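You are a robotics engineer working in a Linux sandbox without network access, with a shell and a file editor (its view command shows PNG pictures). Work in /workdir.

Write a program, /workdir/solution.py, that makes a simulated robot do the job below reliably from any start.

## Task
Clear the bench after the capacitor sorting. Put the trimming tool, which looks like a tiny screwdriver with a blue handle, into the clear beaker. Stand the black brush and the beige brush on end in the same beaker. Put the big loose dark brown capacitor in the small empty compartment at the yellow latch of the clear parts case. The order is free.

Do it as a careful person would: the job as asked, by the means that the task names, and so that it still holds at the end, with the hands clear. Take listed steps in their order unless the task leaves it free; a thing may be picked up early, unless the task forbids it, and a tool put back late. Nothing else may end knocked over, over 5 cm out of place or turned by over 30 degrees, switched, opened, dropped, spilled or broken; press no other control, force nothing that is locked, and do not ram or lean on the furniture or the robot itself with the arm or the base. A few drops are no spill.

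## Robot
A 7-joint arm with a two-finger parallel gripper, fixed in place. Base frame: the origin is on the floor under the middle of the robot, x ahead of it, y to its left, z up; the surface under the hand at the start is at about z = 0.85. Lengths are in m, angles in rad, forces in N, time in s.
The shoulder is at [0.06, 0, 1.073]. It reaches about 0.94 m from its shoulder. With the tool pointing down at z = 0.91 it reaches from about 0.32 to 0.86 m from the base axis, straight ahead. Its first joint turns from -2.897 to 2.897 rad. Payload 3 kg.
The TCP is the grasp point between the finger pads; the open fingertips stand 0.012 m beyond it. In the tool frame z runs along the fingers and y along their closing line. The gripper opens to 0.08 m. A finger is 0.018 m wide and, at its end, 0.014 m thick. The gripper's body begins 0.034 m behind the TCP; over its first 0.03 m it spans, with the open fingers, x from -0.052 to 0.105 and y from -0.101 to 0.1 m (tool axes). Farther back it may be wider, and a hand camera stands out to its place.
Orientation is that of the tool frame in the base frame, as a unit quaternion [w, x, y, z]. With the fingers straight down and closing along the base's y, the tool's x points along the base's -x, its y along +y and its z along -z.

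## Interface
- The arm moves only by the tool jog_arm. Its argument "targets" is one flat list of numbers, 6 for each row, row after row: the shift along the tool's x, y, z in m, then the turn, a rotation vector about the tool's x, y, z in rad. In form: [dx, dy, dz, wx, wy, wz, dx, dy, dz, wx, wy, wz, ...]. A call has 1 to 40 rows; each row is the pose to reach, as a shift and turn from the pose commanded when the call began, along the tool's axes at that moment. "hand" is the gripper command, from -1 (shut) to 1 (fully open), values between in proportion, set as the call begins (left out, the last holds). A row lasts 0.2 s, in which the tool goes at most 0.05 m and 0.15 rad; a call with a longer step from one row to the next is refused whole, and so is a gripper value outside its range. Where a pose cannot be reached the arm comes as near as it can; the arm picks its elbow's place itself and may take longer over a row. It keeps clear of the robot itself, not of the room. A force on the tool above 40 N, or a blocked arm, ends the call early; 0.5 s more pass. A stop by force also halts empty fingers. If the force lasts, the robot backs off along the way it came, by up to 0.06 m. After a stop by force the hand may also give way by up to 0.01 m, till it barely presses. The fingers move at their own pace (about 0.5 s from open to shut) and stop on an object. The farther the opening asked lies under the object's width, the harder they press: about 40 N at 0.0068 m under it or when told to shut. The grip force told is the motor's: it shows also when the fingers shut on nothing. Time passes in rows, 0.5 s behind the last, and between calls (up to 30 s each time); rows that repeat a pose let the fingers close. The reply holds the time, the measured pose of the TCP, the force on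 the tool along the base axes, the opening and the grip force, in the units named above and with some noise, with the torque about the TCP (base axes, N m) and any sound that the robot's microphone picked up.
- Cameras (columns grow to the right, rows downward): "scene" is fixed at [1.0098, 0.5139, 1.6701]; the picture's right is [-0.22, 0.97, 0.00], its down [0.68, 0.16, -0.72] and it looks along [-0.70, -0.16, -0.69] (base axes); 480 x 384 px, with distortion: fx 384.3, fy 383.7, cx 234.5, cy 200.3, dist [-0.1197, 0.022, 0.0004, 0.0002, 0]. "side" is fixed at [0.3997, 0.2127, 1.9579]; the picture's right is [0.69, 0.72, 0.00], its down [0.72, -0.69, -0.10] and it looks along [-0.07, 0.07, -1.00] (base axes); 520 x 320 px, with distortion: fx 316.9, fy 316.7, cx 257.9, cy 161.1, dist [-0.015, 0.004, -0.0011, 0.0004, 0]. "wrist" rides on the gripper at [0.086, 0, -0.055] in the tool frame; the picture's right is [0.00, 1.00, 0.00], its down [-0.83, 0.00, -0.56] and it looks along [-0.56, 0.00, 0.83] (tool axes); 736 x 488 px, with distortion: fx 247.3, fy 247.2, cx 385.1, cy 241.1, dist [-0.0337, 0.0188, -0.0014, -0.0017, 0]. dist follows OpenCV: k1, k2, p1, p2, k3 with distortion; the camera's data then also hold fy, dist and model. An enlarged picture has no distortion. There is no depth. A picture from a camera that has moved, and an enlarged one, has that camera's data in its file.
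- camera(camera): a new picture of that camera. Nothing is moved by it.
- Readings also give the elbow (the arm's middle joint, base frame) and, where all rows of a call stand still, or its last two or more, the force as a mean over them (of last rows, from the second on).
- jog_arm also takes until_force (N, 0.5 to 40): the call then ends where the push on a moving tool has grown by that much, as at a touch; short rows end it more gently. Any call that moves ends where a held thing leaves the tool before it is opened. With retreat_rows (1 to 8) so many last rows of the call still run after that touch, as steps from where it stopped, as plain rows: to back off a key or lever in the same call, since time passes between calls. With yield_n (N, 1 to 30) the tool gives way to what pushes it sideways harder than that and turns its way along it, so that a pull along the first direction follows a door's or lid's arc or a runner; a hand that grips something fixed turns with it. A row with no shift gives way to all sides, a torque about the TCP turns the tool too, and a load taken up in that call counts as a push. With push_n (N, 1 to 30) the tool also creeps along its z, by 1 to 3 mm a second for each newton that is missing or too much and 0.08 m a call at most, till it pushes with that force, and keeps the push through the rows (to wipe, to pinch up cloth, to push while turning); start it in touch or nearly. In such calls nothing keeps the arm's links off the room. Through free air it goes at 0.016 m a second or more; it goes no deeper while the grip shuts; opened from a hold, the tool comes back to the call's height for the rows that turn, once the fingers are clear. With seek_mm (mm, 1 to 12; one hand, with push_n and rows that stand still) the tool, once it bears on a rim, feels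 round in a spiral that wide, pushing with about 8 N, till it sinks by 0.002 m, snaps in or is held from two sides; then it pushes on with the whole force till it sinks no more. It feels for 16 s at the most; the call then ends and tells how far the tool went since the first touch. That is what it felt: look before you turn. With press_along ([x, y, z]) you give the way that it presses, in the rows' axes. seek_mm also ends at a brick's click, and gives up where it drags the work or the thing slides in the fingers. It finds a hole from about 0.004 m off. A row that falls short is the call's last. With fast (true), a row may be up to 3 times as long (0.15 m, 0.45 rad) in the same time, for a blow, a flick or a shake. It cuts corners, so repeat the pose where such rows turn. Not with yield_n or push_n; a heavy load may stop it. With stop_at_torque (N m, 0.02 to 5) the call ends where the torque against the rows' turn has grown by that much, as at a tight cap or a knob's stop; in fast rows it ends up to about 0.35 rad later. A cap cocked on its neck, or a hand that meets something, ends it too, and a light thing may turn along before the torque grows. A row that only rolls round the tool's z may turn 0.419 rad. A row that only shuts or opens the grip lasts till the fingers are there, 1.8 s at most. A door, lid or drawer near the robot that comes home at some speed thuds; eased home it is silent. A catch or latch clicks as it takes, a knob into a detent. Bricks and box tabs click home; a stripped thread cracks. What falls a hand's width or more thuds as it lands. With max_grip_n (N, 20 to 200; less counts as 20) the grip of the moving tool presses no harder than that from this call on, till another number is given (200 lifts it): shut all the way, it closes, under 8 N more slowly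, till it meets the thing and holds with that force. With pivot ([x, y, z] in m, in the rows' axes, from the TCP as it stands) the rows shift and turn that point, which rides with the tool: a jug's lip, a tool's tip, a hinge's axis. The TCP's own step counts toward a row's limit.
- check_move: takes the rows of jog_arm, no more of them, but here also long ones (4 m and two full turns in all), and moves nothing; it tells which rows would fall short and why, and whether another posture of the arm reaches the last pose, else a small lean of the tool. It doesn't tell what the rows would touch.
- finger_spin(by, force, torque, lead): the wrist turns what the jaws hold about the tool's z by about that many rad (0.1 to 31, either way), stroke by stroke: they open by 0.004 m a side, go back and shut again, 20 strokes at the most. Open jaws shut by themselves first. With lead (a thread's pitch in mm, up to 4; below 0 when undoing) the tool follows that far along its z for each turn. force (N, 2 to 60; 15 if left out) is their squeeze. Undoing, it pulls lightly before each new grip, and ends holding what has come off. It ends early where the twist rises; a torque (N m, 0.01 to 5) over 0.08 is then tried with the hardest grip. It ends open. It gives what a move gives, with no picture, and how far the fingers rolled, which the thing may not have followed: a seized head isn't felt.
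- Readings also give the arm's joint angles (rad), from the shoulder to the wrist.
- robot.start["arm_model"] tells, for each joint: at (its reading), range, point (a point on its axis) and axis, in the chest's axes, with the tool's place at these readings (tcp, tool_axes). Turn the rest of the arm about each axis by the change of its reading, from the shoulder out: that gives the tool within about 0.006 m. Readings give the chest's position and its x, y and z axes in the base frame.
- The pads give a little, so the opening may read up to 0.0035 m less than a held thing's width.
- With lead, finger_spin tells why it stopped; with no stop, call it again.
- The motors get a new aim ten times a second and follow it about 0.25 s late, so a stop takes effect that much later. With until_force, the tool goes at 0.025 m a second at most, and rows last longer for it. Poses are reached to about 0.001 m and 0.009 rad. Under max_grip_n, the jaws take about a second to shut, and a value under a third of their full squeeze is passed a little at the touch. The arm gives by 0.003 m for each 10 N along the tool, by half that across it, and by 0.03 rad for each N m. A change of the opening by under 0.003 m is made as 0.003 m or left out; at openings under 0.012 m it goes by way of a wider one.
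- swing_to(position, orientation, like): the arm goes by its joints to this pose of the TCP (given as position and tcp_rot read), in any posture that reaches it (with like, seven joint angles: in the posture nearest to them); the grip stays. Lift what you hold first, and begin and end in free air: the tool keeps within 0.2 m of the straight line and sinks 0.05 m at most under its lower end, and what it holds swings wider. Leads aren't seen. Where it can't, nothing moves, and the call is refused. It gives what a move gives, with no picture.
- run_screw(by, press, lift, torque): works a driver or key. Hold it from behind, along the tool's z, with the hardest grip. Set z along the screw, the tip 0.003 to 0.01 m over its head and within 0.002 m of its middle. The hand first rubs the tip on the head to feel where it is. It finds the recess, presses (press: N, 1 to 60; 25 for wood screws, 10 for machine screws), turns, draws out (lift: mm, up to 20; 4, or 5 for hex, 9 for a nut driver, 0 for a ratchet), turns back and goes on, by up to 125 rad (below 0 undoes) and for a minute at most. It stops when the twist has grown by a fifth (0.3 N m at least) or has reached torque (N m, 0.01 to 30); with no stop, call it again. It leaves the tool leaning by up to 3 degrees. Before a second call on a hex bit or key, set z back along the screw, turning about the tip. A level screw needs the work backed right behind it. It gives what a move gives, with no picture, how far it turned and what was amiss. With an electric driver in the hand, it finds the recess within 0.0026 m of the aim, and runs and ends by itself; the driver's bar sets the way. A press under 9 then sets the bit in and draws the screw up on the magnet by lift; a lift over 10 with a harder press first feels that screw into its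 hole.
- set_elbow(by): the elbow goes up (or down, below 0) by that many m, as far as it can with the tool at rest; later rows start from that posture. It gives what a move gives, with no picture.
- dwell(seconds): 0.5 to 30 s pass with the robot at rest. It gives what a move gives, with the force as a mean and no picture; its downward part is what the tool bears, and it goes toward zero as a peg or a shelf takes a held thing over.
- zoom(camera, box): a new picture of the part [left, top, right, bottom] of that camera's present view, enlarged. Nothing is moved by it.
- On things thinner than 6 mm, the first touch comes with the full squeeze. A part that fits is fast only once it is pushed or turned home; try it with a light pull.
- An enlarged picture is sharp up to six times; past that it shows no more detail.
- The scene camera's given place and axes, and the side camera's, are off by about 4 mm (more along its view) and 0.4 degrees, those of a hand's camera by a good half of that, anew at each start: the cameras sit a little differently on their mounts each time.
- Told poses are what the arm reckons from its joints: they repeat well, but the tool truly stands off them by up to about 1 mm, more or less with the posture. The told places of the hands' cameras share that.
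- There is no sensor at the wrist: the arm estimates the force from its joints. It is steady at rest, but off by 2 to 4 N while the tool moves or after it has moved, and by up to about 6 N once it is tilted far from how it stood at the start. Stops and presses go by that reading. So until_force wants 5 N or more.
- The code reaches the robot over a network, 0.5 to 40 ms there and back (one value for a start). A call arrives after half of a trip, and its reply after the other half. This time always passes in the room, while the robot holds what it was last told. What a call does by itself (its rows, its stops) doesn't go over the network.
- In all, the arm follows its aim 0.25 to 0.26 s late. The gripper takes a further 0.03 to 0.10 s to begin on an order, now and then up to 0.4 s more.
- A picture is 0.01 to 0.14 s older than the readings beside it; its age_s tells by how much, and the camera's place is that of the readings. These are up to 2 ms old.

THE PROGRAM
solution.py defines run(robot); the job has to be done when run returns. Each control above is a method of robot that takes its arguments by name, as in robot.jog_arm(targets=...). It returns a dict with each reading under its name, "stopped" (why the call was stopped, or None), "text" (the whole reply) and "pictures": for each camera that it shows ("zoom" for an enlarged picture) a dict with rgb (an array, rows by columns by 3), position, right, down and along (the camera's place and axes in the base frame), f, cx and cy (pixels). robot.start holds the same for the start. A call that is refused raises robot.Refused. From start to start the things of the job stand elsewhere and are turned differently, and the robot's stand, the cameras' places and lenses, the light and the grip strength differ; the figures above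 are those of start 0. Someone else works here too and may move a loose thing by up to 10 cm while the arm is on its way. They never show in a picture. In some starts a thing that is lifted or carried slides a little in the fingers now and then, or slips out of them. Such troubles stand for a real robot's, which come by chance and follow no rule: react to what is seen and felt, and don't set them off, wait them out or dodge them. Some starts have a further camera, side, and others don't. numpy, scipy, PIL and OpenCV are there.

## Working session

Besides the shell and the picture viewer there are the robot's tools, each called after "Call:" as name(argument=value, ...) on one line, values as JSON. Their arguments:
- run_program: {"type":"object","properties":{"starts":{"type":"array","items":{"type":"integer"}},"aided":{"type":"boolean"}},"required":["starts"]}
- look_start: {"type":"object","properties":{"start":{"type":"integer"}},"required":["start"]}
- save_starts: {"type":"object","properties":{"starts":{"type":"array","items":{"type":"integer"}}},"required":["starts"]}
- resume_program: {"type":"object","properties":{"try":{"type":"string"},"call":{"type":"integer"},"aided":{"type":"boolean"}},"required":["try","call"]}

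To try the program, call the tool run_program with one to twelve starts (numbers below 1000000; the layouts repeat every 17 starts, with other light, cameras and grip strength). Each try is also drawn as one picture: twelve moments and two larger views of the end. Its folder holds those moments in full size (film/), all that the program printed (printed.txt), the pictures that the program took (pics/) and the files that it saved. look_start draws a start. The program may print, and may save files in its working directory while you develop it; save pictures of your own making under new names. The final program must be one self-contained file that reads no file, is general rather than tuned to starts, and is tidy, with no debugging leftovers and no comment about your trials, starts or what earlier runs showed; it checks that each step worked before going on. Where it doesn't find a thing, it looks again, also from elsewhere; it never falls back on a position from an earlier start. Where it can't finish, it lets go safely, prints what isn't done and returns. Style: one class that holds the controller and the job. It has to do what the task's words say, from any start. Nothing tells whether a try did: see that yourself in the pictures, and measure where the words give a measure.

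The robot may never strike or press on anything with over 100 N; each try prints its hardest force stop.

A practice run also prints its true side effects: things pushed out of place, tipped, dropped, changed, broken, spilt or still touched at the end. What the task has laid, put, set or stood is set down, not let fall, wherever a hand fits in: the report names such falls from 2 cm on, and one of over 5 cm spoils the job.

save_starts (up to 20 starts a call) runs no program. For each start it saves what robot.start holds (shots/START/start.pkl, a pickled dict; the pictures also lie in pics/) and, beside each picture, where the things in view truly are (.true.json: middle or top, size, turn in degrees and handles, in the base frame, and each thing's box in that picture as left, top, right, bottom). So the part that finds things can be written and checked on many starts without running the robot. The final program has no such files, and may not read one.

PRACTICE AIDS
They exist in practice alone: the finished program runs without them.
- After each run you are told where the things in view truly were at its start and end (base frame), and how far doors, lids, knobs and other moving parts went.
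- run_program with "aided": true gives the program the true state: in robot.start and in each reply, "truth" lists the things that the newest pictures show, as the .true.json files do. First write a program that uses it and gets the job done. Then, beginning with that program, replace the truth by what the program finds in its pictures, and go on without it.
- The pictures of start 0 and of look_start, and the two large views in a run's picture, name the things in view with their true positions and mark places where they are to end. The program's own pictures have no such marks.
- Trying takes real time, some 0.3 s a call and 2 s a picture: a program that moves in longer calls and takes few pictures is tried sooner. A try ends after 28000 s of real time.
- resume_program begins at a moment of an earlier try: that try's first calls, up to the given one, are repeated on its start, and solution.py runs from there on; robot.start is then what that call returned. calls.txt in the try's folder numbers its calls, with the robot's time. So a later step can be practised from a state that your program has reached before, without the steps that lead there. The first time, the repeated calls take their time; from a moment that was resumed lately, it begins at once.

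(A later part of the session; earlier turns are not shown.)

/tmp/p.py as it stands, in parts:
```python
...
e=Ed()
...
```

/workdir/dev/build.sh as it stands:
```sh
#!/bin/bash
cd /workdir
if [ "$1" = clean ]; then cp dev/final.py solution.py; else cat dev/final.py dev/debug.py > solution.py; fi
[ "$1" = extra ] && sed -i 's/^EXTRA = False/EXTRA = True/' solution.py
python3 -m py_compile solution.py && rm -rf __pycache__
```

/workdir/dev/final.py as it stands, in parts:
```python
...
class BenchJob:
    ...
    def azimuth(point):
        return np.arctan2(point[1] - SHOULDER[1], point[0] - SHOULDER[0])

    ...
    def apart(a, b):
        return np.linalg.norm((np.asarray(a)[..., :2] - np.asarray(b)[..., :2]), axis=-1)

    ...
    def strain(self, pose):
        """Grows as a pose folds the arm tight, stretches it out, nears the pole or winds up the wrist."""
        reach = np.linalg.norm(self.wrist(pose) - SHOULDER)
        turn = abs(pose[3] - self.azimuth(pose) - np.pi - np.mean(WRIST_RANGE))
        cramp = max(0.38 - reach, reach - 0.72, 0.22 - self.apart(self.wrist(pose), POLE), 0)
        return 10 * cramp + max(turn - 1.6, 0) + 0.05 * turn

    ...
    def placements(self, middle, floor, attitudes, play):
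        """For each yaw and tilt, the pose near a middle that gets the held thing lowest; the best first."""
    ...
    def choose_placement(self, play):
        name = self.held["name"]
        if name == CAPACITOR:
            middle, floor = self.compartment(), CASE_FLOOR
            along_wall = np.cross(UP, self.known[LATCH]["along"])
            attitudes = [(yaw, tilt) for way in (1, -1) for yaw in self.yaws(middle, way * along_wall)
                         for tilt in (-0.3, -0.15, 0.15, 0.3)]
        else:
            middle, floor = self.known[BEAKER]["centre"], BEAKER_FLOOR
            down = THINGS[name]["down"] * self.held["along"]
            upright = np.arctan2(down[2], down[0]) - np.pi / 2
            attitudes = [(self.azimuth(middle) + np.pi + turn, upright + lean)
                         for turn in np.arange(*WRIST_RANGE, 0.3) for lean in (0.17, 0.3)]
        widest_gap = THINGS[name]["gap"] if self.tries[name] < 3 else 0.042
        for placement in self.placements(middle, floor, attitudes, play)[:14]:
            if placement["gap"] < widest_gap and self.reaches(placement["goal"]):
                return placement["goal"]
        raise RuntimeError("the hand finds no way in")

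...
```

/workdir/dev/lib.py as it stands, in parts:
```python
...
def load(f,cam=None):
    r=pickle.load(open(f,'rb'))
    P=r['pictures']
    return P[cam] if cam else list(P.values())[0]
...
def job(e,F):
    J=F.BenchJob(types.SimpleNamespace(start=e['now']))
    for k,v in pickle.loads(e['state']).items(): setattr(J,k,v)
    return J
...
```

```bash
cd /workdir && for r in 019_start102 020_start105; do echo == $r; grep -E "place|standing|TROUBLE|LAY|GRASP|gauge| spot trim" runs/$r/log.txt | cut -c1-190; done; python3 - <<'EOF'
import sys; sys.path.insert(0,'/workdir/dev')
from lib import *
for r in ('019_start102','020_start105'):
    A=pickle.load(open(f'/workdir/runs/{r}/data.pkl','rb'))
    print(len(A['data']), len(glob.glob(f'/workdir/runs/{r}/pics/*.png')), [(e['n'],e['tag']) for e in A['data']][:22])
EOF
```

```text
== 019_start102
 16   178  spot trimming tool 0.65 err [-5.3, -13.0] moved 40
 16   178 GRASP trimming tool (True,) None
 16   178 GRASP trimming tool (False,) None
 16   178 TROUBLE put_away RuntimeError('there is no room for the fingers') [0.442, 0.346, 1.019, 5.871, 0.346] [0.3, -0.1, 0.5, 2.3, -0.4, 0.8, -1.6]
 23   188  standing trimming tool 0.56 err [0.0, 2.0, 1.0] lean 42 true tilt 46
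 23   188  standing black brush 0.51 err [-0.0, 0.0, 0.0] lean 8 true tilt 81
 26   191 GRASP beige brush (True,) ([0.519, 0.093, 0.866, 2.18, 0.7], 0.0445, 0.03, 0.41)
 33   204  place [(6.42, -0.57, 32.7, 81), (6.12, -0.57, 34.9, 82), (6.72, -0.7, 28.9, 84), (6.12, -0.7, 37.6, 86)] [-16.0, -18.0, 41.0]
 33   204 TROUBLE put_away RuntimeError('the hand finds no way in') [0.519, 0.093, 0.896, 2.177, 0.702] [-0.1, 0.3, 0.1, 2.2, 0.6, 1.2, 0.6]
 33   204 LAY DOWN
 49   225  standing trimming tool 0.58 err [-0.0, -0.0, 3.0] lean 39 true tilt 46
 49   225  standing black brush 0.5 err [-1.0, 0.0, 0.0] lean 7 true tilt 81
 52   229 GRASP beige brush (True,) ([0.621, -0.018, 0.866, 2.177, 0.7], 0.0445, 0.03, 0.17)
 59   240  place [(6.12, -0.58, 38.1, 87), (3.12, -0.71, 35.1, 87), (2.82, -0.58, 36.5, 88), (3.12, -0.58, 39.2, 88)] [-20.0, -14.0, 46.0]
 59   240 TROUBLE put_away RuntimeError('the hand finds no way in') [0.622, -0.018, 0.897, 2.178, 0.699] [0.1, 0.6, -0.4, 1.7, 0.6, 1.5, 0.5]
 59   240 LAY DOWN
 74   259  standing trimming tool 0.59 err [-1.0, 0.0, 3.0] lean 38 true tilt 46
 74   259  standing black brush 0.56 err [-1.0, 0.0, 0.0] lean 7 true tilt 81
 77   263 GRASP beige brush (True,) ([0.651, -0.05, 0.866, 2.128, 0.7], 0.0445, 0.03, 0.16)
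 84   276  place [(3.12, -0.57, 36.7, 85), (2.82, -0.7, 33.1, 86), (6.12, -0.57, 38.2, 86), (6.42, -0.57, 37.2, 87)] [20.0, -16.0, 44.0]
 88   281  gauge 0.85 [[-2.1, 5.1], [2.8, -0.4]]
 99   300  standing trimming tool 0.62 err [-1.0, -1.0, 2.0] lean 40 true tilt 46
 99   300  standing black brush 0.43 err [-0.0, -0.0, 0.0] lean 7 true tilt 80
 99   300  standing beige brush 0.6 err [-1.0, -1.0, -0.0] lean 15 true tilt 76
102   306 GRASP capacitor (True,) ([0.135, 0.613, 0.863, 4.227, 0.0], 0.0, 0.038, 0.06)
109   318  place [(5.26, -0.3, 31.4, 76), (5.26, -0.15, 31.0, 79), (5.26, 0.15, 30.9, 80), (5.26, 0.3, 31.3, 82)] [0.0, 0.0, 49.0]
== 020_start105
 16   148  spot trimming tool 0.62 err [3.7, 0.0] moved 17
 16   148 GRASP trimming tool (True,) None
 16   148 GRASP trimming tool (False,) None
 16   148 TROUBLE put_away RuntimeError('there is no room for the fingers') [0.185, 0.306, 1.02, 5.542, 0.359] [1.0, -0.5, 0.3, 2.7, -0.2, 1.1, -1.0]
 23   159  standing trimming tool 0.56 err [-1.0, 1.0, 4.0] lean 35 true tilt 47
 23   159  standing black brush 0.46 err [-0.0, -1.0, 0.0] lean 9 true tilt 79
 26   163 GRASP beige brush (True,) ([0.348, 0.338, 0.866, 2.7, 0.7], 0.0445, 0.03, 0.56)
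 33   175  place [(3.24, -0.57, 32.8, 86), (6.24, -0.7, 36.2, 89), (3.24, -0.7, 35.7, 90), (6.54, -0.57, 39.5, 91)] [18.0, -16.0, 41.0]
 33   175 TROUBLE put_away RuntimeError('the hand finds no way in') [0.348, 0.338, 0.896, 2.7, 0.703] [0.5, 0.2, 0.2, 2.4, 0.7, 1.1, 0.6]
 33   175 LAY DOWN
 49   197  standing trimming tool 0.38 err [1.0, -0.0, 2.0] lean 41 true tilt 47
 49   197  standing black brush 0.52 err [0.0, -1.0, -0.0] lean 10 true tilt 79
 52   201 GRASP beige brush (True,) ([0.449, 0.397, 0.866, 3.007, 0.7], 0.0445, 0.03, 0.16)
 59   213  place [(5.64, -0.7, 30.5, 85), (6.24, -0.7, 32.2, 85), (3.24, -0.57, 34.9, 88), (2.94, -0.57, 34.7, 89)] [18.0, -8.0, 39.0]
 59   213 TROUBLE put_away RuntimeError('the hand finds no way in') [0.45, 0.396, 0.897, 3.001, 0.702] [0.9, 0.6, -0.3, 1.8, 0.6, 1.4, 0.5]
 59   213 LAY DOWN
 75   240  standing trimming tool 0.56 err [-2.0, 1.0, 2.0] lean 41 true tilt 47
 75   240  standing black brush 0.46 err [0.0, -0.0, 0.0] lean 9 true tilt 79
 78   243 GRASP beige brush (True,) ([0.38, 0.411, 0.866, 5.256, 0.7], 0.0445, 0.03, 0.02)
 85   254  place [(2.94, -0.57, 33.6, 89), (3.24, -0.57, 35.4, 89), (2.34, -0.7, 34.9, 90), (2.94, -0.7, 34.5, 90)] [12.0, -20.0, 41.0]
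 89   262  gauge 0.85 [[-2.5, 4.4], [2.7, -1.4]]
100   281  standing trimming tool 0.48 err [-2.0, 1.0, 5.0] lean 34 true tilt 48
100   281  standing black brush 0.59 err [1.0, -0.0, -1.0] lean 28 true tilt 61
100   281  standing beige brush 0.73 err [-2.0, -0.0, -0.0] lean 14 true tilt 76
103   286 GRASP capacitor (True,) ([0.07, 0.667, 0.863, 5.153, 0.0], 0.0, 0.038, 0.01)
110   297  place [(5.26, -0.3, 32.0, 73), (5.26, -0.15, 31.5, 74), (5.26, 0.15, 31.5, 78), (5.26, 0.3, 31.9, 79)] [0.0, 0.0, 49.0]
31 31 [(2, 'look_from'), (4, 'look_from'), (6, 'look_from'), (8, 'look_from'), (10, 'look_from'), (12, 'look_from'), (14, 'look_from'), (16, 'look_from'), (19, 'look_from'), (21, 'look_from'), (23, 'look_from'), (25, 'look_from'), (28, 'pick'), (45, 'look_from'), (47, 'look_from'), (49, 'look_from'), (51, 'look_from'), (54, 'pick'), (70, 'look_from'), (72, 'look_from'), (74, 'look_from'), (76, 'look_from')]
31 31 [(2, 'look_from'), (4, 'look_from'), (6, 'look_from'), (8, 'look_from'), (10, 'look_from'), (12, 'look_from'), (14, 'look_from'), (16, 'look_from'), (19, 'look_from'), (21, 'look_from'), (23, 'look_from'), (25, 'look_from'), (28, 'pick'), (45, 'look_from'), (47, 'look_from'), (49, 'look_from'), (51, 'look_from'), (54, 'pick'), (71, 'look_from'), (73, 'look_from'), (75, 'look_from'), (77, 'look_from')]
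```

```bash
cd /workdir && cat > dev/leans.py <<'EOF'
import sys; sys.path.insert(0,'/workdir/dev')
from lib import *
import final as F
for r in sys.argv[1:]:
    A=pickle.load(open(glob.glob(f'/workdir/runs/{r}/data.pkl')[0],'rb'))
    es=[e for e in A['data'] if (h:=pickle.loads(e['state'])['held']) and h['name']==F.BEIGE]
    if not es: continue
    e=es[-1]; J=job(e,F); J.bareness=A['bareness']; J.now=e['now']
    middle=J.known[F.BEAKER]['centre']; down=-J.held['along']; up=np.arctan2(down[2],down[0])-np.pi/2
    print(r,'upright',round(up,2))
    for lean in (0.3,0.17,0.08,0.0,-0.08,-0.15):
        att=[(J.azimuth(middle)+np.pi+t,up+lean) for t in np.arange(*F.WRIST_RANGE,0.3)]
        P=J.placements(middle,F.BEAKER_FLOOR,att,0.007)
        print('  lean',lean,[(round(float(p['goal'][3]),1),round(float(p['gap'])*1000),round(float(p['cost'])*1000),round(float(J.strain(p['goal'])),1),round(float(J.apart(p['goal'],middle))*1000)) for p in P[:5]])
EOF
python3 dev/leans.py 019_start102 020_start105 016_start82 018_start102
```

```text
019_start102 upright -0.87
  lean 0.3 [(3.1, 37, 85, 0.1, 26), (6.1, 38, 86, 0.1, 24), (6.4, 37, 87, 0.5, 24), (2.8, 36, 88, 0.1, 24), (3.4, 42, 93, 0.1, 23)]
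  lean 0.17 [(2.8, 33, 86, 0.1, 20), (3.1, 39, 89, 0.1, 22), (3.4, 40, 90, 0.1, 22), (2.5, 35, 91, 0.4, 20), (6.1, 39, 91, 0.1, 21)]
  lean 0.08 [(4.9, 10, 59, 0.0, 28), (4.0, 15, 61, 0.3, 27), (4.3, 17, 63, 0.0, 27), (3.7, 19, 64, 0.4, 27), (3.4, 17, 65, 0.4, 27)]
  lean 0.0 [(5.2, 11, 47, 0.0, 28), (5.8, 11, 47, 0.1, 28), (4.9, 11, 49, 0.0, 28), (5.5, 11, 53, 0.1, 30), (4.6, 11, 59, 0.0, 31)]
  lean -0.08 [(4.9, 11, 63, 0.0, 31), (3.4, 14, 68, 0.6, 30), (6.1, 37, 89, 0.2, 30), (3.1, 38, 90, 0.3, 28), (4.6, 41, 93, 0.0, 30)]
  lean -0.15 [(4.0, 32, 85, 0.1, 30), (3.7, 32, 85, 0.2, 30), (5.8, 35, 86, 0.1, 30), (5.5, 35, 86, 0.0, 30), (5.2, 35, 87, 0.0, 30)]
020_start105 upright -0.87
  lean 0.3 [(2.9, 34, 89, 1.1, 23), (3.2, 35, 89, 1.1, 23), (6.5, 39, 92, 0.1, 25), (3.5, 36, 94, 1.3, 22), (6.2, 42, 95, 0.1, 26)]
  lean 0.17 [(2.3, 35, 90, 1.1, 20), (2.9, 35, 90, 1.1, 20), (2.6, 35, 90, 1.1, 19), (6.2, 40, 92, 0.1, 19), (3.2, 37, 93, 1.2, 20)]
  lean 0.08 [(5.9, 16, 51, 0.1, 26), (5.6, 10, 52, 0.3, 25), (5.3, 20, 58, 0.6, 25), (6.2, 17, 58, 0.1, 26), (6.8, 13, 64, 0.5, 28)]
  lean 0.0 [(5.9, 11, 50, 0.1, 28), (6.2, 15, 58, 0.1, 30), (6.5, 11, 59, 0.1, 30), (5.6, 25, 67, 0.2, 28), (5.3, 24, 70, 0.6, 28)]
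  lean -0.08 [(6.2, 15, 58, 0.1, 28), (6.5, 12, 63, 0.1, 30), (5.9, 36, 87, 0.1, 30), (4.7, 26, 95, 1.6, 31), (5.6, 38, 96, 0.1, 31)]
  lean -0.15 [(6.2, 15, 60, 0.1, 30), (5.6, 28, 82, 0.3, 30), (6.5, 39, 91, 0.2, 25), (5.3, 32, 91, 0.8, 30), (7.1, 35, 93, 0.7, 30)]
016_start82 upright -0.87
  lean 0.3 [(5.1, 5, 21, 0.3, 6), (4.8, 2, 22, 0.6, 4), (5.4, 5, 23, 0.0, 7), (5.7, 6, 23, 0.1, 4), (4.5, 2, 27, 0.8, 4)]
  lean 0.17 [(4.8, 2, 20, 0.7, 12), (4.5, 2, 21, 1.1, 13), (5.4, 10, 23, 0.0, 16), (4.2, 2, 23, 1.4, 13), (5.7, 10, 23, 0.1, 17)]
  lean 0.08 [(5.4, 10, 22, 0.0, 17), (5.7, 10, 23, 0.1, 17), (6.0, 10, 23, 0.1, 15), (6.3, 10, 25, 0.2, 15), (5.1, 10, 26, 0.4, 18)]
  lean 0.0 [(5.4, 11, 24, 0.0, 17), (5.7, 11, 24, 0.1, 15), (6.0, 11, 24, 0.1, 16), (6.3, 11, 25, 0.2, 14), (5.1, 11, 28, 0.4, 20)]
  lean -0.08 [(6.0, 12, 25, 0.1, 15), (5.7, 12, 25, 0.1, 16), (6.3, 12, 26, 0.2, 16), (5.4, 12, 27, 0.0, 19), (6.6, 12, 30, 0.5, 14)]
  lean -0.15 [(6.0, 13, 27, 0.1, 16), (6.3, 13, 28, 0.2, 17), (5.7, 13, 29, 0.1, 18), (6.6, 13, 32, 0.5, 18), (6.9, 13, 36, 0.8, 16)]
018_start102 upright -0.77
  lean 0.3 [(3.7, 2, 14, 0.0, 3), (4.0, 2, 15, 0.0, 6), (2.8, 6, 20, 0.1, 8), (4.3, 8, 20, 0.0, 11), (3.1, 8, 21, 0.1, 11)]
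  lean 0.17 [(3.4, 2, 10, 0.1, 11), (3.1, 2, 11, 0.1, 11), (3.7, 2, 12, 0.0, 11), (2.8, 2, 13, 0.1, 10), (4.3, 7, 15, 0.0, 15)]
  lean 0.08 [(4.3, 7, 16, 0.0, 16), (3.1, 4, 16, 0.1, 18), (2.8, 2, 16, 0.2, 16), (4.6, 7, 16, 0.0, 16), (4.0, 7, 16, 0.0, 17)]
  lean 0.0 [(5.8, 3, 14, 0.1, 8), (4.9, 8, 16, 0.0, 19), (4.6, 8, 17, 0.0, 16), (5.2, 8, 17, 0.0, 13), (5.5, 8, 17, 0.1, 12)]
  lean -0.08 [(6.1, 2, 14, 0.1, 6), (5.5, 3, 15, 0.1, 6), (5.8, 4, 15, 0.1, 8), (4.9, 8, 18, 0.0, 20), (5.2, 8, 18, 0.0, 13)]
  lean -0.15 [(5.5, 2, 15, 0.1, 8), (5.8, 4, 16, 0.1, 9), (5.2, 2, 16, 0.0, 8), (4.9, 9, 21, 0.0, 17), (4.6, 9, 21, 0.0, 21)]
```

```bash
cd /workdir && python3 - <<'EOF'
p='dev/final.py'; s=open(p).read()
def rep(a,b):
    global s
    assert s.count(a)==1,(a,s.count(a)); s=s.replace(a,b)
rep("for lean in (0.17, 0.3)]","for lean in (0.03, 0.17, 0.3)]")
rep("attitudes, play)[:14]:","attitudes, play)[:20]:")
open(p,'w').write(s)
EOF
dev/build.sh
```

```text
(no output)
```

Call:
resume_program(try="017_start102", call=88, aided=true)

```text
start 102: the program ran to its end; ended at 268 s after 70 calls; force stops 0; side effects: none; picture: runs/021_start102/film.png
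truly, at the start (base frame, m): trimming tool middle [0.047, 0.546, 0.854], turned 73.0 degrees; lab beaker middle [0.488, 0.281, 0.897], turned -23.0 degrees; board brush middle [0.256, 0.564, 0.855], turned -160.0 degrees; flux brush middle [0.501, 0.119, 0.855], turned -55.0 degrees; 4700 microfarad radial capacitor middle [0.132, 0.61, 0.859], turned -118.0 degrees; empty latch compartment top [0.445, 0.713, 0.852], turned -60.0 degrees
truly, at the end (base frame, m): lab beaker middle [0.488, 0.281, 0.897], turned -22.0 degrees; board brush middle [0.484, 0.284, 0.92], turned -18.0 degrees; flux brush middle [0.506, 0.268, 0.92], turned 127.0 degrees; 4700 microfarad radial capacitor middle [0.445, 0.712, 0.861], turned -59.0 degrees; empty latch compartment top [0.445, 0.713, 0.852], turned -60.0 degrees; case latch middle [0.405, 0.689, 0.907], slid to 0.0 (shut 0.012, open 0.0); film capacitor middle [0.354, 0.681, 0.861], turned 168.0 degrees; film capacitor middle [0.384, 0.662, 0.861], turned -135.0 degrees; film capacitor middle [0.363, 0.654, 0.861], turned -64.0 degrees; film capacitor middle [0.367, 0.691, 0.854], turned -48.0 degrees; film capacitor middle [0.388, 0.67, 0.854], turned -149.0 degrees; film capacitor middle [0.348, 0.67, 0.854], turned 77.0 degrees; film capacitor middle [0.377, 0.705, 0.854], turned 131.0 degrees; film capacitor middle [0.384, 0.633, 0.861], turned -165.0 degrees; film capacitor middle [0.346, 0.711, 0.854], turned 130.0 degrees; 22 microfarad axial capacitor middle [0.386, 0.763, 0.874], turned -42.0 degrees
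truly, parts that move: alcohol pump dish slides from 0 (shut) to 7 (open) mm: -0 at the start, -0 to -0 on the way, -0 at the end; case latch slides from 12 (shut) to 0 (open) mm: 0 at the start, 0 to 0 on the way, 0 at the end
Putting away the trimming tool.
Trouble: there is no room for the fingers.
Putting away the beige brush.
Putting away the capacitor.
The bench is cleared.
```

Call:
resume_program(try="017_start105", call=66, aided=true)

```text
start 105: the program ran to its end; ended at 239 s after 70 calls; force stops 0; side effects: none; picture: runs/022_start105/film.png
truly, at the start (base frame, m): trimming tool middle [-0.03, 0.576, 0.854], turned 166.0 degrees; lab beaker middle [0.24, 0.274, 0.897], turned 118.0 degrees; board brush middle [0.097, 0.442, 0.855], turned -180.0 degrees; flux brush middle [0.32, 0.352, 0.855], turned -25.0 degrees; 4700 microfarad radial capacitor middle [0.073, 0.664, 0.859], turned -64.0 degrees; empty latch compartment top [0.374, 0.713, 0.852], turned -60.0 degrees
truly, at the end (base frame, m): trimming tool middle [0.238, 0.272, 0.884], turned -29.0 degrees; lab beaker middle [0.24, 0.274, 0.897], turned 118.0 degrees; board brush middle [0.243, 0.28, 0.92], turned -164.0 degrees; flux brush middle [0.247, 0.258, 0.92], turned -42.0 degrees; 4700 microfarad radial capacitor middle [0.375, 0.712, 0.861], turned -60.0 degrees; empty latch compartment top [0.374, 0.713, 0.852], turned -60.0 degrees; case latch middle [0.334, 0.689, 0.907], slid to 0.0 (shut 0.012, open 0.0); 22 microfarad axial capacitor middle [0.315, 0.763, 0.874], turned -42.0 degrees; 47 microfarad 25 volt radial capacitor middle [0.329, 0.74, 0.864], turned -47.0 degrees; film capacitor middle [0.283, 0.681, 0.861], turned 168.0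 degrees; 470 microfarad 25 volt radial capacitor middle [0.317, 0.759, 0.866], turned -131.0 degrees; bead capacitor middle [0.342, 0.745, 0.864], turned -12.0 degrees; film capacitor middle [0.313, 0.662, 0.861], turned -135.0 degrees; film capacitor middle [0.307, 0.705, 0.854], turned 131.0 degrees; 22 microfarad radial capacitor middle [0.349, 0.762, 0.869], turned 12.0 degrees; film capacitor middle [0.331, 0.684, 0.855], turned 121.0 degrees
truly, parts that move: fan switch slides from 0 (shut) to 14 (open) mm: 0 at the start, 0 to 0 on the way, 0 at the end; alcohol pump dish slides from 0 (shut) to 7 (open) mm: -0 at the start, -0 to -0 on the way, -0 at the end; case latch slides from 12 (shut) to 0 (open) mm: 0 at the start, 0 to 0 on the way, 0 at the end
Putting away the trimming tool.
Trouble: there is no room for the fingers.
Putting away the beige brush.
Putting away the capacitor.
The bench is cleared.
```

```bash
cd /workdir && for r in 021_start102 022_start105; do echo == $r; grep -E "place|standing|TROUBLE|LAY|gauge|sink|STOP|beaker" runs/$r/log.txt | cut -c1-190; done
```

```text
== 021_start102
 10   164 survey {'trimming tool': [0.62, 0.35], 'black brush': [0.54, 0.48, 0.43], 'beige brush': [0.81, 0.4], 'capacitor': [0.74, 0.55, 0.39], 'beaker': [0.72], 'latch': [0.78, 0.42]} [-1.
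 14   176  spot beaker 0.93 err [0.3, -0.5] moved 0
 16   178  confirm beaker 0.94 err [-0.4, 0.0]
 16   178 TROUBLE put_away RuntimeError('there is no room for the fingers') [0.442, 0.346, 1.019, 5.873, 0.348] [0.3, -0.1, 0.5, 2.3, -0.4, 0.8, -1.6]
 19   182  spot beaker 0.93 err [0.2, 0.4] moved 0
 23   188  confirm beaker 0.79 err [0.0, 0.5]
 23   188  standing trimming tool 0.58 err [1.0, 2.0, 1.0] lean 42 true tilt 46
 23   188  standing black brush 0.51 err [-0.0, 0.0, 0.0] lean 7 true tilt 81
 25   191  confirm beaker 0.53 err [0.1, 1.8]
 31   201  sink [0.519, 0.093, 0.866, 2.176, 0.7] short -0.7 q [-0.1, 0.3, 0.1, 2.2, 0.6, 1.1, 0.6] F [-1.3, -1.3, 0.9]
 33   204  place [(5.22, -0.84, 10.9, 47), (4.32, -0.84, 17.5, 53), (4.92, -0.84, 10.4, 54), (4.02, -0.84, 19.9, 58)] [20.0, -20.0, 18.0]
 37   213  gauge 0.83 [[-1.7, -1.0], [-2.8, 0.3]]
 37   213  confirm beaker 0.64 err [1.1, 1.3]
 40   222  sink [0.51, 0.261, 0.962, 5.22, -0.845] short 0.4 q [0.3, 0.2, 0.0, 2.2, 0.9, 1.2, -2.3] F [-1.1, -3.2, 0.6]
 45   229  spot beaker 0.94 err [0.2, 0.6] moved 0
 49   235  confirm beaker 0.7 err [0.5, 0.7]
 49   235  standing trimming tool 0.54 err [0.0, 2.0, -0.0] lean 45 true tilt 46
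 49   235  standing black brush 0.33 err [-1.0, -0.0, 0.0] lean 8 true tilt 81
 49   235  standing beige brush 0.47 err [-0.0, -0.0, 1.0] lean 0 true tilt 90
 57   250  sink [0.134, 0.613, 0.863, 4.243, 0.0] short -0.3 q [1.0, 0.5, 0.4, 2.0, -0.3, 0.7, 0.6] F [-0.4, 0.6, -0.8]
 59   252  place [(5.26, -0.3, 32.0, 76), (5.26, -0.15, 31.6, 78), (5.26, 0.15, 31.8, 82), (5.26, 0.3, 32.3, 84)] [0.0, 0.0, 49.0]
 65   260  sink [0.444, 0.714, 0.901, 5.26, -0.3] short 0.2 q [0.7, 1.1, 0.6, 1.0, -0.3, 1.0, -1.0] F [-0.6, -0.7, -0.6]
== 022_start105
 10   130 survey {'trimming tool': [0.57, 0.4, 0.39], 'black brush': [0.6, 0.5, 0.41], 'beige brush': [0.81], 'capacitor': [0.82, 0.51, 0.49], 'beaker': [0.73, 0.27], 'latch': [0.75]} [-0.63
 14   148  spot beaker 0.93 err [-0.9, 0.2] moved 0
 16   149  confirm beaker 0.93 err [-1.1, -0.1]
 16   149 TROUBLE put_away RuntimeError('there is no room for the fingers') [0.185, 0.305, 1.019, 5.538, 0.356] [1.0, -0.5, 0.3, 2.7, -0.2, 1.1, -1.0]
 19   154  spot beaker 0.91 err [-0.7, -0.4] moved 0
 23   160  confirm beaker 0.6 err [-0.8, 0.4]
 23   160  standing trimming tool 0.55 err [-1.0, 1.0, 4.0] lean 35 true tilt 47
 23   160  standing black brush 0.49 err [0.0, -1.0, 0.0] lean 9 true tilt 79
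 25   163  confirm beaker 0.65 err [-1.6, -0.3]
 31   173  sink [0.347, 0.338, 0.866, 2.702, 0.7] short 0.5 q [0.5, 0.3, 0.2, 2.4, 0.7, 1.0, 0.6] F [-0.4, -1.7, -2.0]
 33   176  place [(5.94, -0.84, 10.5, 39), (5.64, -0.84, 10.5, 51), (6.24, -0.84, 12.5, 54), (6.54, -0.84, 10.5, 54)] [18.0, -20.0, 18.0]
 37   186  gauge 0.76 [[-2.9, 3.3], [1.2, -1.3]]
 37   186  confirm beaker 0.59 err [-1.8, -0.1]
 40   195  sink [0.256, 0.255, 0.962, 5.938, -0.842] short 0.2 q [1.3, -0.3, -0.8, 2.7, 0.5, 1.3, -2.5] F [0.7, 0.0, -1.7]
 45   202  spot beaker 0.94 err [-0.9, 0.2] moved 0
 49   208  confirm beaker 0.66 err [-0.6, 0.8]
 49   208  standing trimming tool 0.55 err [-3.0, 1.0, 1.0] lean 42 true tilt 47
 49   208  standing black brush 0.35 err [-0.0, 0.0, -0.0] lean 10 true tilt 79
 49   208  standing beige brush 0.51 err [-1.0, 0.0, 1.0] lean 1 true tilt 90
 57   221  sink [0.071, 0.667, 0.863, 5.171, 0.0] short -0.1 q [1.2, 0.7, 0.4, 1.7, -0.3, 0.8, -0.3] F [0.7, -0.3, 0.4]
 59   224  place [(5.26, -0.3, 31.7, 72), (5.26, -0.15, 31.3, 74), (5.26, 0.15, 31.3, 78), (5.26, 0.3, 31.7, 79)] [0.0, 0.0, 49.0]
 65   232  sink [0.373, 0.714, 0.901, 5.256, -0.3] short -0.4 q [0.8, 0.9, 0.5, 1.3, -0.1, 0.9, -1.0] F [-0.1, -0.8, -1.0]
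```

```bash
cd /workdir && dev/build.sh clean && cp dev/final.py dev/v6.py && diff dev/v5.py solution.py; awk 'length>120' solution.py | wc -l
```

```text
39a40
> COVERS = {TOOL: ("tan", "black"), BLACK: ("tan",), BEIGE: ()}
548c549
<         """The pose at which several pictures show a rod with its foot on the beaker's floor."""
---
>         """The pose at which several pictures show a rod with its foot on the beaker's floor; others may cover it."""
549a551,552
>         views = [dict(view, seen=view["seen"] * np.prod([1 - view[layer] for layer in COVERS[name]], 0))
>                  for view in views]
693c696
<         The tool lies wholly under the rim, so once seen there it counts even if the brushes cover it.
---
>         Of a brush once seen there a glimpse is enough. The tool lies wholly under the rim and needs none.
707,708c710,711
<             covered = name == TOOL and self.stowed.get(name, {}).get("fit")
<             if pose["fit"] > (0.4 if on_bench else 0.18):
---
>             covered = self.stowed.get(name, {}).get("fit") and (name == TOOL or pose["fit"] > 0.08)
>             if pose["fit"] > (0.45 if on_bench else 0.2):
887c890
<                          for turn in np.arange(*WRIST_RANGE, 0.3) for lean in (0.17, 0.3)]
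---
>                          for turn in np.arange(*WRIST_RANGE, 0.3) for lean in (0.03, 0.17, 0.3)]
889c892
<         for placement in self.placements(middle, floor, attitudes, play)[:14]:
---
>         for placement in self.placements(middle, floor, attitudes, play)[:20]:
0
```

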